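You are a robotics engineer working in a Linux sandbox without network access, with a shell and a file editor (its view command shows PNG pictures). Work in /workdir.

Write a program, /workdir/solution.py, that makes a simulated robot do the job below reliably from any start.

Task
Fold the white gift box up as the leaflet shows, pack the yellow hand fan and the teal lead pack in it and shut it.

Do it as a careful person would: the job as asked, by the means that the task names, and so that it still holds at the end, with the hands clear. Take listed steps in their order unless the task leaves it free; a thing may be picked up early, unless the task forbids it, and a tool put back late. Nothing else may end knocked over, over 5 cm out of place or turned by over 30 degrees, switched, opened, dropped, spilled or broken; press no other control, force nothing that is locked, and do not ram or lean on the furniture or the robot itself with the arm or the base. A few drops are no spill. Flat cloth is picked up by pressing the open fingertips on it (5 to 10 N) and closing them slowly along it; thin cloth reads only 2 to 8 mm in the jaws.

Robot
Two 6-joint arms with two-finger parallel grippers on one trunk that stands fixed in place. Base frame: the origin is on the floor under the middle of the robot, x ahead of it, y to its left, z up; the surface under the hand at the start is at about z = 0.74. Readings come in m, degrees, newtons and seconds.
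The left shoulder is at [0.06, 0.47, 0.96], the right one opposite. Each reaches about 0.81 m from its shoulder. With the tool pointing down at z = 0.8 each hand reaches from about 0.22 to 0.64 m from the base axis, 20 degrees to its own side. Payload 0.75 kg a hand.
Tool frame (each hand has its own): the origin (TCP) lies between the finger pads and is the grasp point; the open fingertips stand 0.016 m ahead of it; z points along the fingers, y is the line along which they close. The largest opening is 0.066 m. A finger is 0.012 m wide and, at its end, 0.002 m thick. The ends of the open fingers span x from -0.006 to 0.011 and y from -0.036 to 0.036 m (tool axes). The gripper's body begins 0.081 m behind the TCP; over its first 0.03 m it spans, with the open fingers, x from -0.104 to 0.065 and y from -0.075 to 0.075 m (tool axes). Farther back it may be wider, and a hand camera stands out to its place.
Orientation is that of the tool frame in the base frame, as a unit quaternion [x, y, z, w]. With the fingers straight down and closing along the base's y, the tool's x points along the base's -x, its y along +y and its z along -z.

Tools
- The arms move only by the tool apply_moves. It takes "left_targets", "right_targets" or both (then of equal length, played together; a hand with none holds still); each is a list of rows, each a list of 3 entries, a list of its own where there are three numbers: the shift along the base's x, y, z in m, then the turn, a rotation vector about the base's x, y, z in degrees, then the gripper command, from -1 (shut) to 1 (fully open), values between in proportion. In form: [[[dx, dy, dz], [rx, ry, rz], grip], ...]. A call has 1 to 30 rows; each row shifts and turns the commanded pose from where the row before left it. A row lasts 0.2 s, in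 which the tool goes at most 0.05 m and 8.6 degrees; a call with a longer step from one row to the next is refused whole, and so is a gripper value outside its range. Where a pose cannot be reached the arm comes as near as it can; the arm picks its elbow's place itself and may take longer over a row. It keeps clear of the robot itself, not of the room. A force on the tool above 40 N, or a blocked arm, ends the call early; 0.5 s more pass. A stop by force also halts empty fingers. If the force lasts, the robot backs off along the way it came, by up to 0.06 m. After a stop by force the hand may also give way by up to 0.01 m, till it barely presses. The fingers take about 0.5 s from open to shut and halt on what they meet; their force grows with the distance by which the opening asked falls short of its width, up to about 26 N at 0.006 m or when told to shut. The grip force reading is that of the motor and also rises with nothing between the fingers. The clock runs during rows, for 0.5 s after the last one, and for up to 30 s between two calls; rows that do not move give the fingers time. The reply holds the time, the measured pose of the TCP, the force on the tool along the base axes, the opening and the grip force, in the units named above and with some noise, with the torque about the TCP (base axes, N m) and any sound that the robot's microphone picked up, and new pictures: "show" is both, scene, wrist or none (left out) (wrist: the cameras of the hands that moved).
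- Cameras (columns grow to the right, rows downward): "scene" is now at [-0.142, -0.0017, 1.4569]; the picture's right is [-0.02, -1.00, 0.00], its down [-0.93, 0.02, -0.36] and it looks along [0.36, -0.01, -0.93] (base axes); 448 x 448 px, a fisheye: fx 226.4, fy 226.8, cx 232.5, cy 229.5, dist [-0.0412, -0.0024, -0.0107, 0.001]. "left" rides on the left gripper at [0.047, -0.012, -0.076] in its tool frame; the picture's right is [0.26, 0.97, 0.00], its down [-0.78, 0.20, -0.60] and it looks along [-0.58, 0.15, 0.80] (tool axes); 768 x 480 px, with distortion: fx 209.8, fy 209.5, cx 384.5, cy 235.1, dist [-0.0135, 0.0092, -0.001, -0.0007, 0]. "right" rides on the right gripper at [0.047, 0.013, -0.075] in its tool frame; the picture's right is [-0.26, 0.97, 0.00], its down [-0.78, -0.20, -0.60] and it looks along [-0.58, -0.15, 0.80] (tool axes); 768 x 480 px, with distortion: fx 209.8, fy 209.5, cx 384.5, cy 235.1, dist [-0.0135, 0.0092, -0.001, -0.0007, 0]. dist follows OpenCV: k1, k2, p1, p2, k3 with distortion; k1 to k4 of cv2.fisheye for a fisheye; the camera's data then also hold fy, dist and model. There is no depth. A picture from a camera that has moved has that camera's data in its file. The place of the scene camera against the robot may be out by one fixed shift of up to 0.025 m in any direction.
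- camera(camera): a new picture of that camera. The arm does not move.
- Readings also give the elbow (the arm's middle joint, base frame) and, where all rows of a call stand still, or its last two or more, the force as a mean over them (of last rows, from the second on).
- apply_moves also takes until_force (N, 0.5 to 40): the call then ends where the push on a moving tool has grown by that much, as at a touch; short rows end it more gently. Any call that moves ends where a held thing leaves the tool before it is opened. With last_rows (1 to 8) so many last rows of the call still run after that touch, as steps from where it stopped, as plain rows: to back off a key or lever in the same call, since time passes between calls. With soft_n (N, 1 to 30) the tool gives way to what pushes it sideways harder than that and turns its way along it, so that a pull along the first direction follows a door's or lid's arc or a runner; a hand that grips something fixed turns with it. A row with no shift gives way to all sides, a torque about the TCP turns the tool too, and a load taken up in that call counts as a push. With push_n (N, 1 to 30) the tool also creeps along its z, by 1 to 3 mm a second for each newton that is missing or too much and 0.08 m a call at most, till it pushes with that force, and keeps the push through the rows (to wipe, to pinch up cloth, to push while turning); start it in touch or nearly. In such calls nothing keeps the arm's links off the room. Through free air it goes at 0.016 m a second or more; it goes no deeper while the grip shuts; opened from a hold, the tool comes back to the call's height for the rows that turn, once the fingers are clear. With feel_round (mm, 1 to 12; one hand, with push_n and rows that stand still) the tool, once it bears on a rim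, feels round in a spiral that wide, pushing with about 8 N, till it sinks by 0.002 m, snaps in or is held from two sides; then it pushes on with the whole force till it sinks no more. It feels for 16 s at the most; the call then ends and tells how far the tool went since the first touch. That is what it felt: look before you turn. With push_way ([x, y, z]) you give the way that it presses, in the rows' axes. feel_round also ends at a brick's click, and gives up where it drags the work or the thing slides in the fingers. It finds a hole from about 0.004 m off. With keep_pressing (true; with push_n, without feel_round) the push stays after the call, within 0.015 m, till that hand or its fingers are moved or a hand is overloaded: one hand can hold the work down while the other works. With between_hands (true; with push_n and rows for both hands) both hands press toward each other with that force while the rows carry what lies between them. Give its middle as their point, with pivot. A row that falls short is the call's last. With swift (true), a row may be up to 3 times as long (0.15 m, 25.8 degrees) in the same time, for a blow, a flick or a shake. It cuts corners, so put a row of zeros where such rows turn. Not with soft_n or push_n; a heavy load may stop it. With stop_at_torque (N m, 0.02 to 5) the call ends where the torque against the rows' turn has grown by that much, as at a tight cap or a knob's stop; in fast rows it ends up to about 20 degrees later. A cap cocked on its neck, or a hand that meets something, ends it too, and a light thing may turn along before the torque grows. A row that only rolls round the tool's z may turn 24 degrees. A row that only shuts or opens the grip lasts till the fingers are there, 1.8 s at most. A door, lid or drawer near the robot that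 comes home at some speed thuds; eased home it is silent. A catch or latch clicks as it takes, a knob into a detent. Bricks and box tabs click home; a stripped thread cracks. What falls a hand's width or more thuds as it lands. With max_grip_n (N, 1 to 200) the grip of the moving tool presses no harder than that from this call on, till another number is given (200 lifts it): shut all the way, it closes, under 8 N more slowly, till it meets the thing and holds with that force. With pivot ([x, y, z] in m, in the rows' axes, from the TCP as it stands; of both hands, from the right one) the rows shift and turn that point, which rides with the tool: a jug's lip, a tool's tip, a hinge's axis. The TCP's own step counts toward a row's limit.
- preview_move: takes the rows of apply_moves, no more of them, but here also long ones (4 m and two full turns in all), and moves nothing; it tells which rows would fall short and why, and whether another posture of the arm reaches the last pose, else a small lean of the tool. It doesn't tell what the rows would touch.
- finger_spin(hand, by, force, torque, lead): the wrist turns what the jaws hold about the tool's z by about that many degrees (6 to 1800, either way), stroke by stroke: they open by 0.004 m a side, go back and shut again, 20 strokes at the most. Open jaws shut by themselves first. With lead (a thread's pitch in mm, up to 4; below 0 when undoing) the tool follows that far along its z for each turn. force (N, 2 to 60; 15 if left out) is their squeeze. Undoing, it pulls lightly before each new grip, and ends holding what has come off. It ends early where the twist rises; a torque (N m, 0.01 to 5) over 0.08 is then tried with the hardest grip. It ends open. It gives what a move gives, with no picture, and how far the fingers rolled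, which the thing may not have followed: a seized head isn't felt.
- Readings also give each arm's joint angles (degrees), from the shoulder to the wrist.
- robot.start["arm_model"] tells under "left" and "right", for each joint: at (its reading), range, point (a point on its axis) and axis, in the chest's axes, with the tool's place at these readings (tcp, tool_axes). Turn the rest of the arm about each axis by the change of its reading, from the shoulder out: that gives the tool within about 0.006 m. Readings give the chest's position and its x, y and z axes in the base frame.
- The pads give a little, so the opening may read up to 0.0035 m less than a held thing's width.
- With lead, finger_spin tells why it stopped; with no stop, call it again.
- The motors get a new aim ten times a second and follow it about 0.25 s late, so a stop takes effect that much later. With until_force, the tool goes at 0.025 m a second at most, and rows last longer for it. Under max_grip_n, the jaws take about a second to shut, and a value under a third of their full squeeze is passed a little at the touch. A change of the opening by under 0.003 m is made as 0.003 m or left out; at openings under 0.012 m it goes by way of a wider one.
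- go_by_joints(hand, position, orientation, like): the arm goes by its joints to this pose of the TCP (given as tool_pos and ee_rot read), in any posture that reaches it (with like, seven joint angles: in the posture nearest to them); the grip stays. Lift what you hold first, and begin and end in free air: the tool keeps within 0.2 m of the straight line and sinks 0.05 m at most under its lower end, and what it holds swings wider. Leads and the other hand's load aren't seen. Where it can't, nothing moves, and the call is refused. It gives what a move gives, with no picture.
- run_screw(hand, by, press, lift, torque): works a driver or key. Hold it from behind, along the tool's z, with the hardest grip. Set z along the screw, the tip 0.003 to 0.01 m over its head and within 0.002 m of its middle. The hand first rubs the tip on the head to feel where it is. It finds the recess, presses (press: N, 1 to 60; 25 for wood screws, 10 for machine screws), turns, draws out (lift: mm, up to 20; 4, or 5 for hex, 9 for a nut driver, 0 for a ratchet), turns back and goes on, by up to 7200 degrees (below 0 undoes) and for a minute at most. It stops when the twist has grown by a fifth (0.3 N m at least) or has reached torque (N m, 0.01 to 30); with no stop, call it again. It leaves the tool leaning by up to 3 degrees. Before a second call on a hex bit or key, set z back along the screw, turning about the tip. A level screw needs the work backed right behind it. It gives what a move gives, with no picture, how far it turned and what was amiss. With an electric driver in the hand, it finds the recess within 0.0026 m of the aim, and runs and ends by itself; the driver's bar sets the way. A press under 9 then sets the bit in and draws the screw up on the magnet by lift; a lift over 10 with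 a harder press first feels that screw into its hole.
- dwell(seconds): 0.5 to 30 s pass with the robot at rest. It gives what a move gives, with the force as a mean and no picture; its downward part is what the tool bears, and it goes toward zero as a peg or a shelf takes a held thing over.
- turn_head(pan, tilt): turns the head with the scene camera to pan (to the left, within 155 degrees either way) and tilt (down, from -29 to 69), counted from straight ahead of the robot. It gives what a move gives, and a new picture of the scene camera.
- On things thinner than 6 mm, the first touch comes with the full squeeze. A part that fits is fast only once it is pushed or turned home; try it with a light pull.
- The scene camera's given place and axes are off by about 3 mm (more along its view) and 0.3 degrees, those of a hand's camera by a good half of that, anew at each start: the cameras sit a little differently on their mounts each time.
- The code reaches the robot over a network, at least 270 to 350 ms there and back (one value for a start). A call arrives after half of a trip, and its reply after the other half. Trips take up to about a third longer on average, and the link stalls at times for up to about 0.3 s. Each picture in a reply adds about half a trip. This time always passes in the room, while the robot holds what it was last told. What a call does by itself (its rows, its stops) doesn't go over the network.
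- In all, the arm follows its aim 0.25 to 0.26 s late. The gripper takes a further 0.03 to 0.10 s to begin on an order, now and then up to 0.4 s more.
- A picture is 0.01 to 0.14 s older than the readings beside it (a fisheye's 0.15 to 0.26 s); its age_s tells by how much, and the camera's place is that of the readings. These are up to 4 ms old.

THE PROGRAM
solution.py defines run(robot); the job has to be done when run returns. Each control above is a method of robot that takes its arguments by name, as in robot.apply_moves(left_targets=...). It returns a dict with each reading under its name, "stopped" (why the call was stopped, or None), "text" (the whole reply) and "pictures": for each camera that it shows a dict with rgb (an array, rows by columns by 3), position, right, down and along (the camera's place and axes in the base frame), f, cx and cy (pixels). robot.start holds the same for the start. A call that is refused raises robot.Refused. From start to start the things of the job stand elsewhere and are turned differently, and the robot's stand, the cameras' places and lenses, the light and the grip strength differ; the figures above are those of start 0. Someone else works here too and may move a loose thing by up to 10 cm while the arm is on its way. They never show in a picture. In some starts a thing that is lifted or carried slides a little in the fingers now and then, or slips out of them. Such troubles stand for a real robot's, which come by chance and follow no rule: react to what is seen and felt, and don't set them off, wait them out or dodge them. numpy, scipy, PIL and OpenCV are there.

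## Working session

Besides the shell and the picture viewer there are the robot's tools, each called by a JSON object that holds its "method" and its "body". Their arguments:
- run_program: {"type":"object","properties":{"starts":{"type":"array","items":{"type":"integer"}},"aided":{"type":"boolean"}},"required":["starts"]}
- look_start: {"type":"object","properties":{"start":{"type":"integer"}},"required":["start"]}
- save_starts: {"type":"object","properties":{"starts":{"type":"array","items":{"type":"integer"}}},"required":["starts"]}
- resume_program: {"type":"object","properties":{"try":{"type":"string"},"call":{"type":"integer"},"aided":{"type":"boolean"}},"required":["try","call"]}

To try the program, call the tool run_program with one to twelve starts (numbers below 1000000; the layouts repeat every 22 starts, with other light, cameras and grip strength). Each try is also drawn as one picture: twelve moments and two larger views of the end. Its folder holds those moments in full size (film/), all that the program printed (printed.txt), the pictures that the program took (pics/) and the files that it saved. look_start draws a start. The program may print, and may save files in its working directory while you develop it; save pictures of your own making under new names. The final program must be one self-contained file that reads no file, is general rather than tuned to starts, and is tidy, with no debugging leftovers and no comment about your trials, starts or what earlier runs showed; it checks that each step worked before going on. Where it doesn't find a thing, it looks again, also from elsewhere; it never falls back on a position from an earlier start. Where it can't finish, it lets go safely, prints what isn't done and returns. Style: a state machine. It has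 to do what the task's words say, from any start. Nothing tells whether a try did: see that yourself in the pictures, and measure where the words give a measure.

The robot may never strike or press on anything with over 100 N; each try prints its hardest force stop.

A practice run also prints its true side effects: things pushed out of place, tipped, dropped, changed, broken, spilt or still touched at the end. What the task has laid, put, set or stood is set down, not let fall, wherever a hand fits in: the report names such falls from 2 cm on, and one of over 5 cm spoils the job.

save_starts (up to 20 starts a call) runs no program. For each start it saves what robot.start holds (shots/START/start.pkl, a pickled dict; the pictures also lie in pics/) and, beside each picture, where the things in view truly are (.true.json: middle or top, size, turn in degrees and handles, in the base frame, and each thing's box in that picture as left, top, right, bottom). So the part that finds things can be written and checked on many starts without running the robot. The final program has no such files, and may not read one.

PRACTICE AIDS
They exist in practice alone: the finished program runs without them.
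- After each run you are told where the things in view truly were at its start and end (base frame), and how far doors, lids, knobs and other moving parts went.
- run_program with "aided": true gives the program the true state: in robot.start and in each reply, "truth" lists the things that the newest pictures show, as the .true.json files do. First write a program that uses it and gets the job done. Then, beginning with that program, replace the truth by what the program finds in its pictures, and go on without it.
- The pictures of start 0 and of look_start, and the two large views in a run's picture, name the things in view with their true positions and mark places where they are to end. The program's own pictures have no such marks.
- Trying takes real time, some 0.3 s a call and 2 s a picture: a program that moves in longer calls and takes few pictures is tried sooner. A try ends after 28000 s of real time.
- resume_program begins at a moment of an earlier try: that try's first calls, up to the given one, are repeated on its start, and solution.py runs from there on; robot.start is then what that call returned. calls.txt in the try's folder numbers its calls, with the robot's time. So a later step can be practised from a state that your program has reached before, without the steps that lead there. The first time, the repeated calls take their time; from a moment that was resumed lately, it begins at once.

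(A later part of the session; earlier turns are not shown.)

```bash
cd /workdir; cat dev/p3_see.py dev/p3t_things.py
```

```text
# ---------------------------------------------------------------- seeing

def is_mat(c):
    return (c[..., 1] > 1.3 * c[..., 0] + 3) & (c[..., 1] > 1.02 * c[..., 2]) & (c[..., 0] < 95)


def is_card(c, white):
    return (c[..., 0] > 0.78 * c[..., 1]) & (c[..., 2] > 0.68 * c[..., 1]) & (c[..., 1] > 0.36 * white)


class View:
    """One picture, with the camera's pose as it was read and as it is reckoned to be."""

    def __init__(self, name, reply):
        picture = reply['pictures'][name]
        self.name, self.lens = name, picture
        self.rgb = cv2.GaussianBlur(np.asarray(picture['rgb'], np.float32), (0, 0), 0.7)
        u, _, v = np.linalg.svd(np.array([picture['right'], picture['down'], picture['along']]).T)
        self.read = (np.array(picture['position']) * 1000, u @ v)
        self.at, self.axes = self.read
        self.joints = joint_readings(reply, name) if name in HANDS else None
        self.slack = np.zeros(6)
        self.white = 170.0

    def corrected(self, error):
        """The camera's pose, given the errors of the joints' zeros and of its mount."""
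        at, axes = self.read
        if self.joints is None:
            return at + error[:3], to_matrix(error[3:]) @ axes
        p0, R0 = forward(self.name, self.joints)
        p, R = forward(self.name, self.joints + error[:6])
        return p + R @ ((at - p0) @ R0 + error[6:9]), R @ to_matrix(error[9:]) @ R0.T @ axes

    def locate(self, error):
        at, axes = self.corrected(error)
        self.at, self.axes = at + self.slack[:3], to_matrix(self.slack[3:]) @ axes

    def pixels(self, points):
        return self.through_lens((np.asarray(points) - self.at) @ self.axes)

    def through_lens(self, q):
        d = self.lens['dist']
        if self.lens['model'] == 'fisheye':
            r = np.hypot(q[..., 0], q[..., 1]) + 1e-9
            angle = np.arctan2(r, q[..., 2])
            k = angle * np.polyval([d[3], d[2], d[1], d[0], 1], angle ** 2) / r
            x, y = q[..., 0] * k, q[..., 1] * k
        else:
            depth = np.maximum(q[..., 2], 0.01)
            a, b = q[..., 0] / depth, q[..., 1] / depth
            r2 = np.minimum(a * a + b * b, 9)
            k = np.polyval([d[4], d[1], d[0], 1], r2)
            x = a * k + 2 * d[2] * a * b + d[3] * (r2 + 2 * a * a)
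            y = b * k + d[2] * (r2 + 2 * b * b) + 2 * d[3] * a * b
        return np.stack([self.lens['cx'] + self.lens['f'] * x, self.lens['cy'] + self.lens['fy'] * y], -1)

    def colours(self, pixels):
        pixels = np.clip(pixels, -50, 2000).astype(np.float32)
        return cv2.remap(self.rgb, pixels[..., 0], pixels[..., 1], cv2.INTER_LINEAR)

    def from_above(self, xs, ys, height):
        x, y = np.meshgrid(xs, ys, indexing='ij')
        return self.colours(self.pixels(np.stack([x, y, np.full_like(x, TABLE + height)], -1)))


def joint_readings(reply, hand):
    return np.array(reply[hand + '_joint angles'])[[0, 1, 3, 4, 5, 6]]


def find_blank(view):
    """Rough place of the flat blank in a picture of the scene camera, or None."""
    step, reach = 4.0, 85
    xs, ys = np.arange(-200, 1000, step), np.arange(-700, 700, step)
    top = view.from_above(xs, ys, CARD)
    mat = is_mat(top)
    card = is_card(top, 170) & (cv2.blur(mat.astype(np.float32), (61, 61)) > 0.03)
    evidence = card.astype(np.float32) - mat
    best = (0.45, None)
    for yaw in range(-180, 180, 3):
        shape = np.zeros((2 * reach + 1, 2 * reach + 1), np.uint8)
        for *_, outline in PANELS.values():
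            cv2.fillPoly(shape, [np.round((outline @ rot_z(yaw)[:2, :2].T)[:, ::-1] / step + reach).astype(np.int32)], 1)
        pattern = 2.0 * shape - cv2.dilate(shape, np.ones((13, 13)))
        score = cv2.matchTemplate(evidence, pattern.astype(np.float32), cv2.TM_CCORR) / np.abs(pattern).sum()
        i, j = np.unravel_index(score.argmax(), score.shape)
        if score[i, j] > best[0]:
            best = (score[i, j], Box([xs[i + reach], ys[j + reach], yaw]))
    return best[1]


def fingertip_pixels(views):
    """The near corners of the two open fingertips, from several pictures of one hand's camera."""
    view = views[0]
    lightest = np.max([v.rgb[..., 1] for v in views], axis=0)
    found = []
    for s in (1, -1):
        guess = np.round(fingertip_guess(view, s, np.zeros(12))).astype(int)
        patch = lightest[guess[1] - 16:guess[1] + 17, guess[0] - 16:guess[0] + 17]
        patch = cv2.resize(patch, None, fx=4, fy=4, interpolation=cv2.INTER_LINEAR)
        dark, light = np.percentile(patch, (4, 70))
        v, u = np.nonzero(patch < (dark + light) / 2)
        outward = (-0.7 * s, -0.7) if s * SIDE[view.name] < 0 else (-0.25 * s, -0.97)
        k = np.argmax(u * outward[0] + v * outward[1])
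        clear = light > 2.2 * dark and 4 < u[k] < 128 and 4 < v[k] < 128
        found.append(guess - 16 + (np.array([u[k], v[k]]) + 0.5) / 4 - 0.5 if clear else None)
    return found


def fingertip_guess(view, s, error):
    p, R = forward(view.name, view.joints + error[:6])
    at, axes = view.corrected(error)
    return view.through_lens((p + R @ [8.5, 33.0 * s, 16.0] - at) @ axes)


def model_edges(view, frames):
    """The edge samples in view: their numbers, places, pixels, pixel normals, and whether card lies behind."""
    R = np.array([frames[name][0] for name in NAMES])[EDGE_PANEL]
    at = np.einsum('nij,nj->ni', R, EDGE_AT) + np.array([frames[name][1] for name in NAMES])[EDGE_PANEL]
    out, face = np.einsum('nij,nj->ni', R, EDGE_OUT), R[:, :, 2]
    facing = (face * unit(view.at - at)).sum(1)
    at = at + face * np.sign(facing)[:, None] * CARD / 2
    pixel = view.pixels(at)
    along = unit(view.pixels(at + np.cross(face, out)) - pixel)
    normal = view.pixels(at + out) - pixel
    normal = unit(normal - along * (normal * along).sum(1)[:, None])
    height, width = view.rgb.shape[:2]
    distance = np.linalg.norm(at - view.at, axis=1)
    seen = ((np.abs(facing) > 0.12) & ((at - view.at) @ view.axes[:, 2] > 0.3 * distance)
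            & (pixel > 4).all(1) & (pixel < [width - 5, height - 5]).all(1))
    k = np.nonzero(seen)[0]
    aside = unit(out[k] - unit(at[k] - view.at) * (out[k] * unit(at[k] - view.at)).sum(1)[:, None]) * 3
    hidden = first_hit(frames, view.at, at[k]) < 1 - 8 / distance[k]
    behind = first_hit(frames, view.at, at[k] + aside) < np.inf
    k, behind = k[~hidden], behind[~hidden]
    return k, at[k], pixel[k], normal[k], behind


def match_edges(view, frames, reach):
    """For each edge sample, where the picture shows the edge: number, place, normal and miss in pixels."""
    k, at, pixel, normal, behind = model_edges(view, frames)
    k, at, pixel, normal = k[~behind], at[~behind], pixel[~behind], normal[~behind]
    if not len(k):
        return k, at, normal, np.zeros(0)
    steps = np.arange(-reach - 4, reach + 4.1, 0.5)
    profile = view.colours(pixel[:, None] + steps[:, None] * normal[:, None])
    drop = profile[:, 6:-10, 0] - profile[:, 10:-6, 0]
    drop *= is_card(profile[:, :-16], view.white) & is_mat(profile[:, 16:])
    rows, best = np.arange(len(k)), drop.argmax(1)
    good = (drop[rows, best] > 15) & (best > 0) & (best < drop.shape[1] - 1)
    best = np.clip(best, 1, drop.shape[1] - 2)
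    a, b, c = drop[rows, best - 1], drop[rows, best], drop[rows, best + 1]
    miss = steps[8:-8][best] + 0.25 * (a - c) / np.minimum(a - 2 * b + c, -1e-6) * ((a > 0) & (c > 0))
    return k[good], at[good], normal[good], miss[good]


class Sight:
    """Fits the box model to pictures, and learns on the way how far the arms and cameras are out."""

    PRIOR = {'left': [1.5, 1.5, 1.5, 3, 3, 3, 2, 2, 2, 0.25, 0.25, 0.25], 'scene': [15, 15, 15, 0.3, 0.3, 0.3]}
    PRIOR['right'] = PRIOR['left']
    SLACK = np.array([0.7, 0.7, 0.7, 0.12, 0.12, 0.12])

    def __init__(self):
        self.error = {name: np.zeros(len(prior)) for name, prior in self.PRIOR.items()}
        self.fingertips = {}

    def _camera_slope(self, view):
        """How the camera's pose changes with each error."""
        error = self.error[view.name]
        at, axes = view.corrected(error)
        moved = [view.corrected(error + 0.01 * e) for e in np.eye(len(error))]
        return np.array([np.r_[a - at, to_vector(R @ axes.T)] for a, R in moved]).T / 0.01

    def _fingertip_rows(self, hand):
        view, found = self.fingertips[hand]
        error = self.error[hand]
        for s, pixel in zip((1, -1), found):
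            if pixel is not None:
                guess = fingertip_guess(view, s, error)
                yield np.array([fingertip_guess(view, s, error + 0.01 * e) - guess for e in np.eye(12)]).T / 0.01, pixel - guess

    def fit(self, views, box, reaches, place_doubt=(30, 30, 10), fold_doubt=None, learn=False):
        """Moves box onto the pictures. Gives the edge points that agree, per panel."""
        start, fold_doubt = box.copy(), fold_doubt or {}
        names = list(self.PRIOR) if learn else []
        doubt = [place_doubt, [fold_doubt.get(name, 0.01) for name in FOLDS]]
        doubt += [self.PRIOR[name] for name in names] + [self.SLACK] * len(views)
        ends = np.cumsum([len(d) for d in doubt])
        span = [slice(end - len(d), end) for end, d in zip(ends, doubt)]
        weight = 1 / np.concatenate(doubt) ** 2
        for reach in reaches:
            off = [box.place - start.place, [box.folds[name] - start.folds[name] for name in FOLDS]]
            off = np.concatenate(off + [self.error[name] for name in names] + [v.slack for v in views])
            frames, slopes, misses, panels = box.frames(), [], [], []
            for view, own in zip(views, span[-len(views):]):
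                view.locate(self.error[view.name])
                k, at, normal, miss = match_edges(view, frames, reach)
                pixel = view.pixels(at)
                shift = np.stack([((view.pixels(at + 0.1 * e) - pixel) * normal).sum(1) / 0.1 for e in np.eye(3)], 1)

                def turn(centre):
                    return np.radians(np.cross(at - centre, shift))

                slope = np.zeros((len(k), len(off)))
                slope[:, :3] = np.c_[shift[:, :2], turn(box.point(0, 0, 0))[:, 2]]
                for j, name in enumerate(FOLDS):
                    R, t = frames[name]
                    axis = R @ np.cross(PANELS[name][2], UP)
                    slope[:, 3 + j] = turn(R @ PANELS[name][1] + t) @ axis * CARRIES[EDGE_PANEL[k], j]
                slope[:, own] = -np.c_[shift, turn(view.at)]
                if learn:
                    slope[:, span[2 + names.index(view.name)]] = slope[:, own] @ self._camera_slope(view)
                slopes.append(slope), misses.append(miss), panels.append(EDGE_PANEL[k])
            slope, miss, panels = np.vstack(slopes), np.concatenate(misses), np.concatenate(panels)
            fixed, pull = np.diag(weight), -weight * off
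            for hand in self.fingertips if learn else ():
                block = span[2 + names.index(hand)]
                for rows, gap in self._fingertip_rows(hand):
                    fixed[block, block] += rows.T @ rows / 0.7 ** 2
                    pull[block] += rows.T @ gap / 0.7 ** 2
            step = np.zeros(len(off))
            for scale in np.geomspace(reach, max(reach / 8, 0.6), 6):
                trust = 1 / (1 + ((miss - slope @ step) / scale) ** 2) ** 2
                step = np.linalg.solve(fixed + (slope.T * trust) @ slope, pull + slope.T @ (trust * miss))
            box.place += step[:3]
            for name, change in zip(FOLDS, step[span[1]]):
                box.folds[name] += change
            for name, block in zip(names, span[2:]):
                self.error[name] = self.error[name] + step[block]
            for view, own in zip(views, span[-len(views):]):
                view.slack = view.slack + step[own]
        for view in views:
            view.locate(self.error[view.name])
        agree = panels[np.abs(miss - slope @ step) < 1.2]
        return {name: int((agree == i).sum()) for i, name in enumerate(NAMES)}


# ---------------------------------------------------------------- the things to pack
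# A thing's frame: origin on the table under its middle, x along it (the fan's toward the end of its handle).

def is_yellow(c):
    """Colours here are relative to the mat's."""
    return (c[..., 0] > 1.7 * c[..., 1]) & (c[..., 2] < 0.88 * c[..., 1]) & (c[..., 1] > 0.55)


def is_teal(c):
    red, blue = c[..., 0] / (c[..., 1] + 0.01) - 1, c[..., 2] / (c[..., 1] + 0.01) - 1
    return (blue > 0.14) & (blue < 0.45) & (blue > 0.5 * red) & (red > 0.05) & (c[..., 1] > 0.9)


def block(*ends):
    """Corners of a block from its ends, each as x, half width, bottom and top."""
    return np.array([(x, y, z) for x, half, *heights in ends for y in (-half, half) for z in heights], float)


def drum(centre, tilt, *rings):
    """Points round a drum from its rings, each as height along the axis and radius."""
    a = np.arange(0, 360, 20)
    return np.vstack([np.c_[r * cos(a), r * sin(a), np.full(len(a), h)] for h, r in rings]) @ rot_y(tilt).T + centre


class Thing:
    """Colour, convex parts, and how it is gripped and where it lies in the box (x, y, yaw)."""

    def __init__(self, name, hand, colour, parts, grip, width, tilt, yaws, bed, clear):
        self.name, self.hand, self.colour, self.parts = name, hand, colour, parts
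        self.grip, self.width, self.tilt, self.yaws, self.bed, self.clear = np.array(grip, float), width, tilt, yaws, bed, clear

    def solids(self, place):
        return [part @ rot_z(place[2]).T + [place[0], place[1], TABLE] for part in self.parts]


LEAD_PACK = Thing('lead pack', 'right', is_teal, [block((-45, 12, 0, 22), (45, 12, 0, 22))],
                  grip=(0, 0, 7), width=23, tilt=15, yaws=(0, 180), bed=(4, 54, -90), clear=320)
HAND_FAN = Thing('hand fan', 'left', is_yellow, [drum((-58.6, 0, 33.5), 13, (-27.5, 27), (27.5, 30)), block((-32, 16, 12, 42), (84, 16, 0, 25))],
                 grip=(-4, 0, 14), width=33, tilt=10, yaws=(0,), bed=(-4, 0, 90), clear=400)
THINGS = (LEAD_PACK, HAND_FAN)
TABLE_XS, TABLE_YS = np.arange(170, 680, 3.0), np.arange(-660, 660, 3.0)


def evidence_for(thing, view):
    """For each pixel: 1 where it has the thing's colour, -1 where it is mat, else 0."""
    top = view.from_above(TABLE_XS, TABLE_YS, 0)
    mat = top[is_mat(top)]
    if len(mat) < 100:
        return np.zeros(view.rgb.shape[:2], np.float32)
    coloured = thing.colour(view.rgb / np.median(mat, axis=0))
    return np.where(coloured, 1, -1.0 * is_mat(view.rgb)).astype(np.float32)


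def outline_score(thing, place, view, evidence):
    """The evidence within the thing's outline at that place, and the outline's area, in pixels."""
    hulls = [view.pixels(solid) for solid in thing.solids(place)]
    corner = np.floor(np.vstack(hulls).min(0)) - 1
    size = np.clip(np.ceil(np.vstack(hulls).max(0)) + 2 - corner, 1, 600).astype(int)
    zoom = int(np.clip(240 // size.max(), 1, 6))
    mask = np.zeros(size[::-1] * zoom, np.uint8)
    for hull in hulls:
        points = np.clip(((hull - corner + 0.5) * zoom - 0.5) * 16, -20000, 20000).astype(np.int32)
        cv2.fillConvexPoly(mask, cv2.convexHull(points), 1, shift=4)
    mask = cv2.resize(mask.astype(np.float32), tuple(size), interpolation=cv2.INTER_AREA)
    window = cv2.warpAffine(evidence, np.c_[np.eye(2), -corner], tuple(size), flags=cv2.INTER_NEAREST)
    return float((mask * window).sum()), float(mask.sum())


def find_thing(thing, view, near=None):
    """Place (x, y, yaw) of a thing in a picture, or None; with near, it is sought within 150 mm of that place."""
    evidence = evidence_for(thing, view)
    x, y = np.meshgrid(TABLE_XS, TABLE_YS, indexing='ij')
    pixels = view.pixels(np.stack([x, y, np.full_like(x, TABLE + 20)], -1))
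    blob = cv2.remap(evidence, *np.moveaxis(np.clip(pixels, -50, 2000).astype(np.float32), -1, 0), cv2.INTER_NEAREST) > 0
    if near is not None:
        blob &= np.hypot(x - near[0], y - near[1]) < 240
    _, labels = cv2.connectedComponents(cv2.dilate(blob.astype(np.uint8), np.ones((5, 5))))
    sizes = np.bincount(labels[blob], minlength=1)
    if sizes.max() < 40:
        return None
    points = np.c_[x[blob], y[blob]][labels[blob] == sizes.argmax()]

    def score(place):
        return outline_score(thing, place, view, evidence)[0]

    starts = sorted((np.array([*points.mean(0), yaw]) for yaw in range(0, 360 // len(thing.yaws), 20)), key=score)
    fits = []
    for place in starts[-5:]:
        best = score(place)
        for size in (12, 6, 3, 1.5, 0.7):
            for _ in range(10):
                steps = np.vstack([rot_z(place[2]).T * [1, 1, 0.8], [[-sin(place[2]), cos(place[2]), turn] for turn in (1, -1)]]) * size
                tries = [place + step for step in np.vstack([steps, -steps])]
                scores = list(map(score, tries))
                if max(scores) <= best:
                    break
                best, place = max(scores), tries[int(np.argmax(scores))]
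        fits.append((best, place))
    best, place = max(fits, key=lambda fit: fit[0])
    return place if best > 0.3 * outline_score(thing, place, view, evidence)[1] else None
```

```bash
cd /workdir; cat dev/p4_move.py dev/p5_hands.py
```

```text
# ---------------------------------------------------------------- moving

class Trouble(Exception):
    """A step did not go as it should."""


class Pose:
    """Middle of the fingertips, tool axes, opening of the jaws, and the force that the tips are to exert."""

    def __init__(self, tip, axes, gap=0.0, force=(0, 0, 0)):
        self.tip, self.axes, self.gap, self.force = np.array(tip, float), axes, gap, np.array(force, float)

    def but(self, by=(0, 0, 0), **changes):
        pose = Pose(**{**vars(self), **changes})
        pose.tip = pose.tip + by
        return pose

    def toward(self, goal, share):
        turn = to_matrix(to_vector(goal.axes @ self.axes.T) * share)
        return Pose(self.tip + (goal.tip - self.tip) * share, turn @ self.axes,
                    self.gap + (goal.gap - self.gap) * share, self.force + (goal.force - self.force) * share)

    def joints(self, hand, near=None):
        return inverse(hand, self.tip - self.axes @ TIP, self.axes, near)


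def levers(hand, q):
    """Torque about each joint (N m) for each newton at the fingertips."""
    elbow, wrist, R, axes = chain(hand, q)
    tip = wrist + R @ (TIP + [0, 0, WRIST])
    return np.cross(axes, tip - np.array([shoulder(hand)] * 2 + [elbow] + [wrist] * 3)) / 1000


class Arms:
    """Moves the fingertips to true poses, allowing for the soft joints and the errors of their readings."""

    STIFFNESS = np.radians([43, 265, 227, 10, 37, 10])      # N m a degree
    FRICTION = np.array([0.1, 4.6, 1.3, 0.04, 0.15, 0.04])  # N m

    def __init__(self, robot):
        self.robot, self.reply, self.sight = robot, robot.start, Sight()
        self.aim, self.goal, self.lean, self.clicks = {}, {}, {}, 0
        self.trim = {hand: np.zeros(6) for hand in HANDS}
        for hand in HANDS:
            self.take_over(hand, self.gap(hand))

    def call(self, control, **arguments):
        reply = getattr(self.robot, control)(**arguments)
        self.reply = {**self.reply, 'pictures': {}, **reply}
        self.clicks += sum(line.count('click') for line in reply['text'].splitlines() if line.startswith('heard'))
        return self.reply

    def read_pose(self, hand):
        return np.array(self.reply[hand + '_tool_pos']) * 1000, Rotation.from_quat(self.reply[hand + '_ee_rot']).as_matrix()

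    def offsets(self, hand):
        return self.sight.error[hand][:6]

    def joints(self, hand):
        q = joint_readings(self.reply, hand)
        exact = inverse(hand, *self.read_pose(hand), q)
        return (q if exact is None or np.abs(exact - q).max() > 2 else exact) + self.offsets(hand)

    def gap(self, hand):
        return self.reply[hand + '_width'] * 1000

    def pose(self, hand):
        p, R = forward(hand, self.joints(hand))
        return Pose(p + R @ TIP, R, self.gap(hand))

    def felt(self, hand):
        """The force that the fingertips exert, from how far the joints have given way."""
        q = self.joints(hand) - self.offsets(hand)
        aim = inverse(hand, *self.aim[hand], q)
        torque = (aim - self.trim[hand] - motor_aim(hand, q, self.lean[hand])) * self.STIFFNESS
        return np.linalg.lstsq(levers(hand, q) / self.FRICTION[:, None], torque / self.FRICTION, rcond=None)[0]

    def take_over(self, hand, gap):
        self.aim[hand], self.goal[hand], self.lean[hand] = self.read_pose(hand), self.pose(hand).but(gap=gap), np.zeros(6)

    def jump(self, hand, pose):
        """Goes to a pose by the joints, which also puts the robot's aim and ours in step again."""
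        now = self.joints(hand)
        q = pose.joints(hand, now)
        self.aim[hand] = p, R = self._aim(hand, pose, q)
        self.call('go_by_joints', hand=hand, position=(p / 1000).tolist(), orientation=Rotation.from_matrix(R).as_quat().tolist(),
                  like=np.insert(q - self.offsets(hand), 2, 0).tolist())
        self.goal[hand] = pose

    def _aim(self, hand, pose, q):
        aim = motor_aim(hand, q - self.offsets(hand), self.lean[hand]) + self.trim[hand]
        return forward(hand, aim + levers(hand, q) @ pose.force / self.STIFFNESS)

    def _row(self, hand, pose, q):
        """The row that takes the aim on to pose, and the joints there."""
        after = pose.joints(hand, q)
        if after is None:
            raise Trouble(f'the {hand} hand cannot reach {pose.tip.round()}')
        self.lean[hand] = np.clip(self.lean[hand] + (after - q) / 0.04, -1, 1)
        p, R = self._aim(hand, pose, after)
        shift, turn = p - self.aim[hand][0], to_vector(R @ self.aim[hand][1].T)
        if np.linalg.norm(shift) + np.linalg.norm(turn) < 1e-6:
            shift, turn = np.zeros(3), np.zeros(3)
        share = min(1, 49 / (np.linalg.norm(shift) + 1e-9), 8.5 / (np.linalg.norm(turn) + 1e-9))
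        self.aim[hand] = (self.aim[hand][0] + shift * share, to_matrix(turn * share) @ self.aim[hand][1])
        return [(shift * share / 1000).tolist(), (turn * share).tolist(), float(np.clip(pose.gap / 33 - 1, -1, 1))], after

    def _steps(self, paths, step, turn):
        """The poses of each hand from row to row."""
        paths = {hand: [self.goal[hand]] + (path if isinstance(path, list) else [path]) for hand, path in paths.items()}
        steps = []
        for i in range(1, max(map(len, paths.values()))):
            legs = {hand: (path[min(i, len(path)) - 1], path[min(i, len(path) - 1)]) for hand, path in paths.items()}
            count = 1 + int(max(max(np.linalg.norm(b.tip - a.tip) / step, np.linalg.norm(b.force - a.force) / 4,
                                    np.linalg.norm(to_vector(b.axes @ a.axes.T)) / turn) for a, b in legs.values()) - 1e-6)
            steps += [{hand: a.toward(b, k / count) for hand, (a, b) in legs.items()} for k in range(1, count + 1)]
        return steps

    def move(self, paths, step=30, turn=7, rest=0, show='none', sliding=False, **options):
        """Takes each hand in paths through its poses, by at most step mm and turn degrees in 0.2 s.

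        Tells whether it got through. With sliding, card may slip out of the jaws on the way."""
        steps = self._steps(paths, step, turn)
        steps += steps[-1:] * rest
        while steps:
            targets = {}
            for hand in paths:
                q, targets[hand + '_targets'] = self.goal[hand].joints(hand, self.joints(hand)), []
                for poses in steps[:30]:
                    row, q = self._row(hand, poses[hand], q)
                    targets[hand + '_targets'].append(row)
                    self.goal[hand] = poses[hand]
            self.call('apply_moves', show=show if len(steps) <= 30 else 'none', **targets, **options)
            why = self.reply['stopped'] or ''
            if why or 'out of reach' in self.reply['text']:
                self.recover(paths)
                if not (sliding and 'left the tool' in why):
                    return False
                steps = steps[min(int(re.search(r'row (\d+)', why).group(1)), len(steps) - 1):]
            else:
                steps = steps[30:]
        return True

    def recover(self, moved):
        """After a stop, which makes both arms go slack: those that moved stay put, the other takes up its goal again."""
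        why = self.reply['stopped']
        goals = {hand: self.pose(hand).but(gap=self.goal[hand].gap) if hand in moved else self.goal[hand] for hand in HANDS}
        for hand in sorted(HANDS, key=lambda hand: hand in moved):
            self.jump(hand, goals[hand])
        self.reply['stopped'] = why

    def shortfall(self, hand):
        q = self.joints(hand)
        return self.goal[hand].joints(hand, q) - q

    def settle(self, *hands):
        """In free air: nudges the joints that friction has caught off their goal, and learns what they still fall short by."""
        caught = [hand for hand in hands if np.linalg.norm(self.goal[hand].tip - self.pose(hand).tip) > 3]
        for hand in caught:
            short = self.shortfall(hand)
            self.lean[hand] = np.where(np.abs(short) > 0.12, np.sign(short), self.lean[hand])
        if caught:
            self.move({hand: self.goal[hand] for hand in caught}, rest=2)
        for hand in hands:
            self.trim[hand] = self.trim[hand] + 0.7 * np.clip(self.shortfall(hand), -0.5, 0.5)

    def view(self, camera):
        if camera not in self.reply['pictures']:
            self.call('camera', camera=camera)
        view = View(camera, self.reply)
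        view.locate(self.sight.error[camera])
        return view


# ---------------------------------------------------------------- working on the box
# Places and directions are given in the box's frame for the left hand, and mirrored for the right.

X, Y = np.array([1.0, 0.0, 0.0]), np.array([0.0, 1.0, 0.0])
OPEN = 66.0


def lean(inward=0, ahead=0):
    """The way the fingers point: down, but turned toward the other hand and toward the lid."""
    return rot_x(-inward) @ rot_y(-ahead) @ -UP


def arc(hinge, out, angle, radius):
    """The point at that radius on a panel that lay along `out` and has been folded up by angle."""
    return hinge + (out * cos(angle) + UP * sin(angle)) * radius


def stretched(hand, pose):
    q = pose.joints(hand)
    return q is None or q[2] < 34 or q[1] > 66


class Hands(Arms):
    """Poses and small moves at the box."""

    def __init__(self, robot):
        super().__init__(robot)
        self.box = None
        self.headroom = 120.0

    def mirror(self, hand):
        return self.box.axes * [1, SIDE[hand], 1]

    def local(self, hand, point):
        return self.box.local(point) * [1, SIDE[hand], 1]

    def at(self, hand, point, along=-UP, closing=Y, gap=0, finger=0, force=(0, 0, 0), frame=None):
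        """A pose with the point between the fingertips, or at the one on the side `finger` (1 or -1) of closing."""
        R, origin = frame or (self.box.axes, self.box.point(0, 0, 0))
        M = R * [1, SIDE[hand], 1]
        axes = tool_axes(M @ along, M @ closing * SIDE[hand])
        return Pose(origin + M @ point - axes[:, 1] * SIDE[hand] * finger * gap / 2, axes, gap, self.mirror(hand) @ force)

    def overhead(self, hand, pose):
        """The pose raised over everything on the table, and drawn in as far as the arm needs."""
        pose = pose.but(tip=[*pose.tip[:2], max(pose.tip[2], TABLE + self.headroom)], force=(0, 0, 0))
        while stretched(hand, pose):
            pose = pose.but(unit(shoulder(hand) - pose.tip) * [8, 8, 0])
        return pose

    def travel(self, goals, **options):
        """Takes each hand up, across by its joints, and down to its goal."""
        paths = {}
        for hand, goal in goals.items():
            ends = [self.overhead(hand, pose) for pose in (self.goal[hand], goal)]
            a, b = (pose.joints(hand) for pose in ends)
            paths[hand] = [ends[0]]
            for share in np.linspace(0, 1, 5)[1:]:
                p, R = forward(hand, a + (b - a) * share)
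                paths[hand].append(self.overhead(hand, Pose(p + R @ TIP, R, goal.gap)))
            paths[hand].append(goal)
        self.sure(self.move(paths, step=45, turn=8.3, **options))

    def sure(self, moved):
        if not moved:
            raise Trouble('a move was stopped: ' + str(self.reply['stopped']))

    def aside(self, hand):
        """A pose out of the other hand's way, with the box in the camera's view."""
        return self.at(hand, [10, 200, self.headroom + 20], lean(10), Y - 0.15 * X, OPEN)

    def hold(self, hand, x, y, along, closing=Y, brace=(0, 0, 0)):
        """Presses the box on the table with the shut fingertips; brace is a side force against the other hand's."""
        pose = self.at(hand, [x, y, CARD + 1.5], along, closing)
        while stretched(hand, pose):
            pose = pose.but(axes=to_matrix(2 * unit(np.cross(UP, shoulder(hand) - pose.tip))) @ pose.axes)
        self.travel({hand: pose.but(8 * UP)})
        self.settle(hand)
        self.sure(self.move({hand: [pose, pose.but(force=-13 * UP), pose.but(force=self.mirror(hand) @ brace - 13 * UP)]}, step=4))

    def let_go(self, hand):
        """Lifts a hand that holds the box down and takes it aside."""
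        pose = self.pose(hand).but(gap=self.goal[hand].gap)
        self.sure(self.move({hand: [pose, pose.but(15 * UP), self.overhead(hand, pose)]}))
        self.travel({hand: self.aside(hand)}, rest=1, show='wrist')

    def scoop(self, hand, hinge, out, length, tilt=8, depth=24):
        """Lifts a flat panel by its edge with the pad of one open finger, and pinches it upright.

        Gives a maker of poses for that finger on the panel's arc. A try that slips leaves the edge a
        little raised, which gives the next one a better purchase."""
        def finger(angle, radius, push=0, down=0, gap=OPEN, tilt=tilt):
            force = -arc(0, out, angle, push) - down * UP
            return self.at(hand, arc(centre, out, angle, radius), -arc(0, out, 90 - tilt, 1), out, gap, 1, force)

        for _ in range(4):
            centre = np.array([*hinge, 0.0])
            self.travel({hand: finger(0, length + 3.5).but(8 * UP)})
            self.settle(hand)
            self.sure(self.move({hand: [finger(0, length + 3.5), finger(0, length + 3.5, down=2.5), finger(0, length, 4, 2)]}, step=4, rest=2))
            pose = self.pose(hand)
            touch = self.local(hand, pose.tip + pose.axes[:, 1] * SIDE[hand] * OPEN / 2) - centre
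            self.note('edge', touch)
            centre = centre + touch @ UP * UP + np.clip(touch @ out - length, -2, 2) * out
            self.sure(self.move({hand: [finger(0, length, 3.5, 1)] + [finger(angle, length, 3) for angle in (0, 3, 15, 27, 39, 51, 63)]}))
            self.sure(self.move({hand: [finger(72, length - 4), finger(80, length - 24), finger(83, length - depth, gap=26)]}, step=10, rest=1))
            self.sure(self.move({hand: finger(87, length - depth, gap=0, tilt=3)}, step=10, rest=3))
            if self.gap(hand) > 0.4:
                return finger
            self.note('MISSED')
        raise Trouble(f'the {hand} hand could not lift a panel off the table')

    def look(self, cameras, doubt=None, place=(20, 20, 8)):
        """Fits the box's place, and the folds named in doubt, to new pictures."""
        views = [self.view(camera) for camera in cameras]
        return self.sight.fit(views, self.box, (25, 15, 8, 4, 3), place, doubt)

    def note(self, *what):
        pass
```

```bash
cd /workdir; cat dev/p6_job.py dev/p7_pack.py
```

```text
# ---------------------------------------------------------------- the job

SIDE_HINGE = np.array([0, HALF_L, CARD / 2])
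TWIST = {'back': 157, 'front': 133}
WORK_X = 390.0      # the box stands this far ahead, so that the front wall clears the robot's trunk


class Job(Hands):

    def survey(self):
        for hand in HANDS:
            self.jump(hand, Pose([330, SIDE[hand] * 330, 960], rot_z(-SIDE[hand] * 45) @ tool_axes(-UP, Y), OPEN))
        self.call('turn_head', pan=0, tilt=62)
        views = [self.view('scene')]
        self.box = find_blank(views[0])
        middle = np.clip(self.box.place[1], -60, 60)
        for x, y, z, inward, ahead, spin in ((330, 200, 900, 0, 0, 80), (420, 130, 880, 35, 20, 40),
                                             (380, 130, 860, 10, -10, 0), (310, 130, 850, 30, 0, 50)):
            self.move({hand: Pose([x, middle + s * y, z], rot_x(-s * inward) @ rot_y(-ahead) @ rot_z(-s * spin) @ tool_axes(-UP, Y), OPEN)
                       for hand, s in SIDE.items()}, rest=1, show='wrist')
            views += [self.view(hand) for hand in HANDS]
        for hand in HANDS:
            own = [view for view in views if view.name == hand]
            self.sight.fingertips[hand] = (own[0], fingertip_pixels(own))
        self.sight.fit(views, self.box, (40, 30, 20, 12, 6, 3, 3), learn=True)
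        for hand in HANDS:
            self.goal[hand] = self.pose(hand).but(gap=OPEN)

    def crease_wing(self, hand):
        """Scoops a wing off the table and irons it onto the lid, so that it stands up by itself."""
        finger = self.scoop(hand, (190, 110), Y, 65.5)
        self.sure(self.move({hand: [finger(88, 42, gap=30)] + [finger(angle, 42, gap=36) for angle in (100, 120, 140, 158)] + [finger(172, 42, down=3, gap=36)]}, step=12, rest=1))
        self.sure(self.move({hand: [finger(*at, gap=50) for at in ((150, 46), (125, 62), (105, 85), (85, 105))]}, step=20, rest=2, show='wrist'))
        self.box.folds[hand + ' wing'] = 92

    def wing_grip(self, hand, back=0, lid=0, wing=88, gap=0, out=0, force=(0, 0, 0), place=None):
        """The pose that holds a wing, with the back wall at one angle and the lid at another to the table."""
        box = Box(self.box.place if place is None else place, {**self.box.folds, 'back': back, 'lid': lid - back, hand + ' wing': wing})
        along = -X * sin(6) - Y * cos(6)
        self.shape = box
        return self.at(hand, [181, 135, 0] - along * out, along, -UP, gap, 0, force, box.frames()[hand + ' wing'])

    def pinch_wing(self, hand, back=0, lid=0):
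        self.travel({hand: self.wing_grip(hand, back, lid, 88, 50, 55)})
        self.sure(self.move({hand: [self.wing_grip(hand, back, lid, 88, 50), self.wing_grip(hand, back, lid)]}, step=15, rest=3))
        if self.gap(hand) < 0.4:
            raise Trouble(f'the {hand} wing is not in the jaws')

    def release_wing(self, hand, back=0, lid=0):
        self.sure(self.move({hand: [self.wing_grip(hand, back, lid, 88, 40), self.wing_grip(hand, back, lid, 88, 40, 45)]}, step=15))

    def carry(self, hand, place, back=0, lid=0):
        places = [self.box.place + (np.array(place) - self.box.place) * share for share in np.linspace(0, 1, 5)]
        self.sure(self.move({hand: [self.wing_grip(hand, back, lid, place=p) for p in places]}, step=10, turn=3, rest=1))
        self.box.place = places[-1]

    def wings(self):
        hand = 'left' if self.box.place[2] > 0 else 'right'
        other = self.far = OTHER[hand]
        self.travel({hand: self.aside(hand)})
        self.hold(other, 70, 30, lean(28, 12))
        self.crease_wing(hand)
        self.pinch_wing(hand)
        self.let_go(other)
        self.carry(hand, [290, 0, 0])
        self.release_wing(hand)
        self.look([other])
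        self.hold(hand, 70, 30, lean(24, 12))
        self.crease_wing(other)

    def back_wall(self):
        hand, other = self.far, OTHER[self.far]

        def grip(back, lid, wing, bend=0, press=0):
            force = (UP * cos(back) - X * sin(back)) * bend - arc(0, X, back, press)
            return self.wing_grip(hand, back, lid, wing, force=force)

        def presser(back, lid):
            return self.at(other, arc(arc(np.array([HALF_W, 70, CARD + 2]), X, back, HEIGHT), X, lid, 12), lean(14))

        self.pinch_wing(hand)
        self.hold(other, -6, 25, lean(14))
        for p in [grip(20, 20, 70, 1), grip(45, 42, 45, 1), grip(65, 45, 35, 1.5), grip(45, 5, 35), grip(45, -5, 40),
                  grip(70, 0, 50, 2, 2), grip(92, 5, 60, 2.5, 2), grip(106, 10, 70, 2.5, 2)]:
            self.sure(self.move({hand: p}, step=8, turn=4, rest=1, show='wrist'))
        self.sure(self.move({other: [self.pose(other).but(gap=0), presser(150, 26).but(95 * UP)]}))
        self.sure(self.move({hand: [grip(130, 18, 80, 2, 1), grip(150, 26, 88, 2.5)]}, step=8, turn=4))
        self.sure(self.move({other: presser(150, 26).but(4 * UP)}, rest=1, show='wrist'))
        for down in (6, 12, 18):
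            self.sure(self.move({hand: grip(164, 31, 88, 1), other: presser(164, 31).but(force=-down * UP)}, step=6, rest=2, show='wrist'))
        self.sure(self.move({hand: grip(155, 28, 88, 2), other: presser(150, 26).but(20 * UP)}))
        self.travel({other: self.aside(other)})
        self.sure(self.move({hand: [grip(145, 22, 88, 1.8), grip(120, 12, 88, 1), grip(88, 3, 88)]}, step=10, rest=1))
        self.carry(hand, [WORK_X + 8, 0, 0], 82, 3)
        self.sure(self.move({hand: grip(86, 3, 88)}, step=10, rest=1))
        self.release_wing(hand, 86, 3)
        self.headroom = 175
        self.travel({hand: self.aside(hand) for hand in HANDS}, rest=1, show='wrist')
        self.box.folds.update({'back': 85, 'lid': -80, 'left back ear': -22, 'right back ear': -22})
        self.look(HANDS, {'back': 8, 'lid': 8, 'left wing': 8, 'right wing': 8, 'left back ear': 10, 'right back ear': 10})

    def front_wall(self):
        hand, other = 'right', 'left'
        self.hold(other, 40, 36, lean(10, 2), -X, -2 * X)
        self.scoop(hand, (-53.5, 55), -X, 75, tilt=5)

        def pusher(angle, y=76, radius=56, down=0):
            self.shape = Box(self.box.place, {**self.box.folds, 'front': min(angle, 165)})
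            point = arc(np.array([-53.5, y, 0]), -X, angle, radius) - arc(0, -X, angle + 90, 2)
            return self.at(hand, point, lean(8, 12), -X, 30, 1, -down * UP)

        self.sure(self.move({hand: [pusher(86, 55), pusher(86)] + [pusher(angle) for angle in (100, 120, 140, 155)] + [pusher(166, down=7)]}, step=10, rest=1, show='wrist'))
        for down in (12, 18):
            self.sure(self.move({hand: pusher(166, down=down)}, rest=2, show='wrist'))
        self.sure(self.move({hand: [pusher(145), pusher(120), pusher(95), pusher(85, radius=95)]}, step=12))
        self.box.folds.update({'front': 84, 'left front ear': -25, 'right front ear': -25})
        self.travel({hand: self.aside(hand)}, rest=1, show='wrist')
        self.let_go(other)
        self.look(HANDS, {'front': 8, 'back': 8, 'lid': 8, **{f'{h} {w} ear': 10 for h in HANDS for w in ('front', 'back')}})

    def ear_grip(self, hand, wall, ear, slant=88, gap=0, out=0, force=(0, 0, 0)):
        """The pose that holds an ear from above, with the ear and its wall at these angles."""
        s = 1 if wall == 'back' else -1
        self.shape = Box(self.box.place, {**self.box.folds, wall: slant, f'{hand} {wall} ear': ear})
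        along = -s * X * cos(12) - Y * sin(12)
        point = np.array([s * (HALF_W + 49), 149, 0]) + s * X * out
        return self.at(hand, point, along, -UP * s, gap, 0, force, self.shape.frames()[f'{hand} {wall} ear'])

    def ears(self, wall):
        """Pinches both ears of a wall from above and twists them in."""
        slant, rest = self.box.folds[wall], 0.59 * (TWIST[wall] - 12)

        def grip(hand, *angles, **more):
            return self.ear_grip(hand, wall, *angles, **more)

        start = {hand: self.box.folds[f'{hand} {wall} ear'] for hand in HANDS}
        self.travel({hand: grip(hand, start[hand], slant, 36, 45) for hand in HANDS})
        self.settle(*HANDS)
        self.sure(self.move({hand: [grip(hand, start[hand], slant, 36), grip(hand, start[hand], slant)] for hand in HANDS}, step=12, rest=3))
        if min(map(self.gap, HANDS)) < 0.4:
            raise Trouble(f'an ear of the {wall} wall is not in the jaws')
        self.sure(self.move({hand: [grip(hand, ear) for ear in np.linspace(start[hand], 80, 8)[1:]] for hand in HANDS}, rest=1, show='wrist'))
        for hand in HANDS:
            self.sure(self.move({hand: [grip(hand, ear) for ear in np.linspace(80, TWIST[wall], 5)[1:]]}, rest=1, show='wrist'))
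            self.sure(self.move({hand: [grip(hand, ear) for ear in np.linspace(TWIST[wall], rest, 4)[1:]]}))
        self.sure(self.move({hand: [grip(hand, rest, gap=22), grip(hand, rest, gap=22, out=45)] for hand in HANDS}, step=15, rest=1))
        self.travel({hand: self.aside(hand) for hand in HANDS}, rest=1, show='wrist')
        self.box.folds.update({f'{hand} {wall} ear': rest for hand in HANDS})
        self.look(HANDS, {'front': 8, 'back': 8, 'lid': 8, **{f'{h} {w} ear': 10 for h in HANDS for w in ('front', 'back')}})

    def squeeze_front_ears(self):
        """Straddles the front wall and its ears with both hands, and squeezes the ears flat against it."""
        def jaws(x, y, gap, z=48):
            return {hand: self.at(hand, [x, y, z], lean(8), -X, gap, 1) for hand in HANDS}

        def both(*steps):
            return {hand: [step[hand] for step in steps] for hand in HANDS}

        self.travel(jaws(-64, 158, 38))
        self.settle(*HANDS)
        self.sure(self.move(both(jaws(-64, 125, 38), jaws(-58, 98, 32), jaws(-55, 90, 11)), step=8, rest=3, show='wrist'))
        self.sure(self.move(both(jaws(-55, 98, 30), jaws(-55, 125, 32), jaws(-58, 150, 38)), step=8, rest=1))
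        self.travel({hand: self.aside(hand) for hand in HANDS}, rest=1, show='wrist')
        self.box.folds.update({hand + ' front ear': 88 for hand in HANDS})
        self.look(HANDS, {'front': 8, 'back': 8, 'lid': 8, **{f'{h} {w} ear': 10 for h in HANDS for w in ('front', 'back')}})

    def side_pose(self, hand, outer, top, inner, radius, gap=0, tool=None, finger=0, off=0, ahead=4, force=(0, 0, 0)):
        """A pose at the inner side wall, with the outer wall, the top strip and the inner wall at these angles to the table."""
        self.shape = Box(self.box.place, {**self.box.folds, hand + ' outer': outer, hand + ' top': top - outer, hand + ' inner': inner - top})
        point = arc(arc(arc(SIDE_HINGE, Y, outer, 75.1), Y, top, 4.7), Y, inner, radius) - arc(0, Y, inner + 90, off)
        tool = inner if tool is None else tool
        return self.at(hand, point, X * sin(ahead) - arc(0, Y, tool, 1), -arc(0, Y, tool + 90, 1), gap, finger, force)

    def crease_side(self, hand):
        """Creases the top of a side wall.

        The inner crease is the weaker one, so the jaws clamp it flat while the other is folded."""
        at = partial(self.side_pose, hand)
        self.scoop(hand, (0, 198), Y, 73.5, tilt=5, depth=64)
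        self.sure(self.move({hand: [at(*angles, 9) for angles in ((20, 28, 88), (45, 50, 89), (70, 72, 90), (89, 89, 90))]}, step=10, rest=1, show='wrist'))
        self.sure(self.move({hand: [at(89, 89, 90, radius, 14, finger=-1, off=1) for radius in (9, -6)]}, step=6, rest=1))
        self.sure(self.move({hand: at(88, 90, 90, -6)}, rest=3, show='wrist'))
        self.sure(self.move({hand: [at(outer, tool, tool, -6) for outer, tool in ((65, 92), (40, 96), (20, 100), (7, 104))]}, step=8, rest=1, show='wrist'))
        self.sure(self.move({hand: [at(outer, tool, tool, -6) for outer, tool in ((25, 104), (42, 107), (58, 114), (42, 106))] + [at(42, 106, 106, -6, 20)]}, step=8, rest=1, show='wrist'))
        self.sure(self.move({hand: at(38, 104, 100, 95, 36)}, step=15, rest=1, show='wrist'))

    def square_back(self, hand):
        """Holds the back wall upright, and the box down, by an ear."""
        slant, ear = self.box.folds['back'], self.box.folds[hand + ' back ear']
        self.travel({hand: self.ear_grip(hand, 'back', ear, slant, 36, 45)})
        self.settle(hand)
        self.sure(self.move({hand: [self.ear_grip(hand, 'back', ear, slant, 36), self.ear_grip(hand, 'back', ear, slant)]}, step=12, rest=3))
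        self.sure(self.move({hand: self.ear_grip(hand, 'back', 86, 91, force=-2 * UP)}, step=4, turn=3, rest=1, show='wrist'))
        self.sure(self.move({hand: self.pose(hand).but(gap=0, force=self.mirror(hand) @ (-1.5 * Y - 13 * UP))}, rest=1, show='wrist'))

    def roll_side(self, hand):
        """Raises the outer wall with one finger, and with the other rolls the inner wall over the ears into the box."""
        def lifting(outer, radius=64, tool=35):
            self.shape = Box(self.box.place, {**self.box.folds, hand + ' outer': max(outer, 30), hand + ' top': 51, hand + ' inner': 14})
            point = arc(SIDE_HINGE, Y, outer, radius) - arc(0, Y, outer + 90, 1)
            return self.at(hand, point, -arc(0, Y, tool, 1), -arc(0, Y, tool + 90, 1), OPEN, 1)

        def rolling(inner, tool, radius, ahead):
            tip = self.local(hand, self.side_pose(hand, 90, 170, inner, radius, off=0.75).tip)
            return self.side_pose(hand, 90, 170, inner, radius, (119 - tip[1]) / sin(tool), tool, -1, 0.75, ahead, -0.5 * Y)

        self.sure(self.move({hand: [self.side_pose(hand, 30, 81, 95, 105, 40, 60, 0, 25, 0), lifting(22, 140), lifting(12, 115)]}, step=20, show='wrist'))
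        self.sure(self.move({hand: [lifting(17, 72), lifting(42, 66), lifting(65), lifting(80), lifting(90, tool=40)]}, step=8, rest=1, show='wrist'))
        for step in ((165, 42, 24, 0), (185, 50, 27, 4), (210, 64, 32, 9), (235, 80, 36, 15), (252, 88, 38, 15), (261, 90, 38, 15)):
            self.sure(self.move({hand: rolling(*step)}, step=6, turn=4, rest=1, show='both', sliding=True))

    def seat_side(self, hand):
        """Squeezes the double wall lightly and wipes down along it, till its tabs click into the floor."""
        def straddle(z, gap, down=0):
            return self.at(hand, [0, 116, z], lean(0, 15), Y, gap, 0, -down * UP)

        clicks = self.clicks
        for grip in (12, 16, 20):
            self.sure(self.move({hand: straddle(42, 14)}, sliding=True, show='both'))
            self.sure(self.move({hand: straddle(42, 0)}, rest=6, sliding=True, max_grip_n=grip, show='both'))
            self.move({hand: [straddle(42, 0, grip), straddle(28, 0, grip)]}, step=3, rest=1, sliding=True, show='both')
            self.sure(self.move({hand: self.pose(hand).but(gap=15)}, rest=2, sliding=True, max_grip_n=200, show='both'))
            if self.clicks > clicks:
                return self.sure(self.move({hand: straddle(110, 20)}, step=15, show='both'))
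        raise Trouble(f'the {hand} side wall did not click')
# ---------------------------------------------------------------- packing and shutting

class Packing(Job):

    def thing_grip(self, name, place, flip, gap, rise=0):
        """The pose that holds a thing which lies at place (x, y, yaw); flip (1 or -1) tells which way round the hand is."""
        thing = THINGS[name]
        R = rot_z(place[2])
        return Pose([place[0], place[1], TABLE + rise] + R @ thing.grip, tool_axes(R @ thing.along, R @ Y * flip), gap)

    def spin(self, hand, pose):
        q = pose.joints(hand)
        return 999 if q is None else abs(q[5])

    def take(self, name, place, goal):
        """Picks a thing up so that it can be set down at goal. Gives the way round that the hand holds it."""
        hand = THINGS[name].hand
        flip = min((1, -1), key=lambda flip: max(self.spin(hand, self.thing_grip(name, at, flip, 0)) for at in (place, goal)))
        grip = partial(self.thing_grip, name, place, flip)
        self.travel({hand: grip(OPEN, 60)}, rest=1, show='wrist')
        self.settle(hand)
        self.sure(self.move({hand: [grip(OPEN), grip(0)]}, step=12, rest=4, show='wrist'))
        self.note('width', self.gap(hand))
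        self.sure(self.move({hand: grip(0, 15)}, step=5, rest=1, show='wrist'))
        return flip

    def pack(self, name, place):
        thing = THINGS[name]
        hand = thing.hand
        goal = [*self.box.point(*thing.bed[:2], 0)[:2], self.box.place[2] + thing.bed[2]]
        flip = self.take(name, place, goal)
        width = self.gap(hand)

        def grip(gap, rise):
            return self.thing_grip(name, goal, flip, gap, rise + CARD)

        self.travel({hand: grip(0, 95)}, rest=1, show='wrist')
        self.settle(hand)
        self.sure(self.move({hand: [grip(0, 40), grip(0, 10)]}, step=12, rest=1, show='wrist'))
        self.sure(self.move({hand: grip(0, 1)}, step=3, rest=1, show='wrist'))
        self.sure(self.move({hand: grip(width + 8, 1)}, rest=2, show='wrist'))
        if thing.shove:
            way = self.box.axes @ X
            self.sure(self.move({hand: [grip(width + 8, 24), grip(0, 24).but(-22 * way)]}, step=10, rest=2))
            self.sure(self.move({hand: [grip(0, 2).but(-22 * way), grip(0, 2).but(12 * way), grip(0, 2)]}, step=6, show='wrist'))
        pose = self.goal[hand]
        self.sure(self.move({hand: pose.but(-pose.axes[:, 2] * 20 + 80 * UP)}, step=15, rest=1, show='wrist'))
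        self.travel({hand: self.aside(hand)}, rest=1, show='both')

    def lid_shape(self, lid, flap):
        """The box with its lid at this angle to the table, and the flap folded so far."""
        self.shape = Box(self.box.place, {**self.box.folds, 'lid': lid - self.box.folds['back'], 'flap': flap})
        return self.shape.frames()

    def flap_grip(self, hand, lid, flap, gap=0, out=0):
        return self.at(hand, [233 + 38, 95 + out, 0], -Y, UP, gap, frame=self.lid_shape(lid, flap)['flap'])

    def roof_pose(self, hand, point, tool, gap, finger, force):
        """Jaws over the edge between lid and flap, with the front (1) or the rear (-1) fingertip at the point."""
        return self.at(hand, point + 2.3 * UP, arc(0, X, tool, 1) * cos(22) - Y * sin(22), arc(0, X, tool - 90, 1), gap, finger, force)

    def on_flap(self, hand, lid, flap, tool, reach, slack=0, on_flap=0, on_lid=0):
        """The front fingertip on the flap, and the rear one that slack behind the lid."""
        self.lid_shape(lid, flap)
        corner, into_flap, into_lid = arc(LID_HINGE - 30 * Y, X, lid, 104.5), arc(0, X, lid + flap + 90, 1), arc(0, X, lid + 90, 1)
        tip = arc(corner, X, lid + flap, reach) - into_flap * CARD / 2
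        gap = ((tip - corner) @ into_lid + CARD / 2) / (arc(0, X, tool - 90, 1) @ into_lid) + slack
        return self.roof_pose(hand, tip, tool, min(gap, OPEN), 1, into_flap * on_flap + into_lid * on_lid)

    def on_lid(self, hand, lid, tool, reach, push=0):
        self.lid_shape(lid, 90 + (180 - lid) * 0.6)
        inward = arc(0, X, lid + 90, 1)
        return self.roof_pose(hand, arc(LID_HINGE - 30 * Y, X, lid, reach) - inward * CARD / 2, tool, OPEN, -1, inward * push)

    def swing_lid(self, hand):
        """Lifts the lid by a wing, takes it over by the flap, and swings it over the box while folding the flap."""
        other, grip = OTHER[hand], partial(self.flap_grip, hand)
        lid = self.box.folds['lid'] + self.box.folds['back']
        self.pinch_wing(other, 90, lid)
        self.sure(self.move({other: [self.wing_grip(other, 90, angle, 92) for angle in (20, 40, 55)]}, step=10, rest=1, show='both'))
        self.box.folds['lid'] = -35
        self.travel({hand: grip(55, 0, 60, 45)})
        self.settle(hand)
        self.sure(self.move({hand: [grip(55, 0, 60), grip(55, 0)]}, step=12, rest=3, show='both'))
        self.sure(self.move({other: [self.wing_grip(other, 90, 55, 92, 40), self.wing_grip(other, 90, 55, 92, 40, 60)]}, step=15))
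        rim = self.at(other, [-45, 108, HEIGHT + 7.5], lean(67), -X)
        self.sure(self.move({other: [self.at(other, [-30, 140, 170], lean(30), -X), rim.but(10 * UP)]}, rest=1, show='both'))
        self.settle(other)
        self.sure(self.move({other: [rim, rim.but(force=-11 * UP)]}, step=4, rest=1, show='both'))
        for angles in ((75, 20), (95, 50), (108, 75), (116, 98), (108, 75), (102, 58)):
            self.sure(self.move({hand: grip(*angles)}, step=10, rest=1, show='both'))
        self.sure(self.move({hand: [grip(100, 54, 50), grip(100, 54, 50, 45)]}, step=15, rest=1, show='both'))

    def tuck_flap(self, hand):
        """Pushes the flap in behind the front wall with one finger, and presses the lid shut with the other."""
        other, flap, lid = OTHER[hand], partial(self.on_flap, hand), partial(self.on_lid, hand)
        first = flap(100, 48, 270, 58, 30)
        self.sure(self.move({hand: [self.goal[hand].but(60 * UP), first.but(30 * UP), first.but(15 * UP)]}, rest=1, show='both'))
        self.settle(hand)
        for step in ((101, 50, 270, 58, 30), (110, 58, 270, 58, 30, 0.6), (116, 70, 270, 57, 20, 1.1), (117, 85, 270, 56, 12, 1.7), (117, 100, 270, 55, 6, 2.1),
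                     (120, 114, 270, 51, 0, 2.2, 0.8), (126, 116, 272, 49, 0, 2.3, 1.5)):
            self.sure(self.move({hand: flap(*step)}, step=6, rest=1, show='both', sliding=True))
        rim = self.goal[other].but(force=(0, 0, 0))
        self.sure(self.move({other: [rim, rim.but(self.mirror(other) @ [0, 40, 30])]}, step=15, show='both'))
        for step in ((138, 116, 280, 49, 0, 2.3, 1.6), (150, 113, 290, 47, 0, 2.2, 1.6)):
            self.sure(self.move({hand: flap(*step)}, step=6, rest=1, show='both', sliding=True))
        for step in ((153, 284, 60, 1.5), (156, 280, 75, 1.5)):
            self.sure(self.move({hand: lid(*step)}, step=6, rest=1, show='both', sliding=True))
        for step in ((165, 275, 80, 1.5), (175, 272, 80, 2), (180, 270, 80, 4), (180, 270, 80, 10)):
            self.sure(self.move({hand: lid(*step)}, step=6, rest=1, show='both', sliding=True))
        self.sure(self.move({hand: self.goal[hand].but(60 * UP, force=(0, 0, 0))}, step=10, rest=5, show='both'))


LID_HINGE = np.array([HALF_W, 0, HEIGHT + CARD / 2])


class Thing:
    def __init__(self, hand, grip, along, bed, shove):
        self.hand, self.grip, self.along, self.bed, self.shove = hand, np.array(grip, float), along, bed, shove


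THINGS = {'lead pack': Thing('right', (0, 0, 7), lean(0, -15), (4, 54, -90), True),
          'hand fan': Thing('left', (-4, 0, 14), lean(0, -10), (-4, 0, 90), False)}
```

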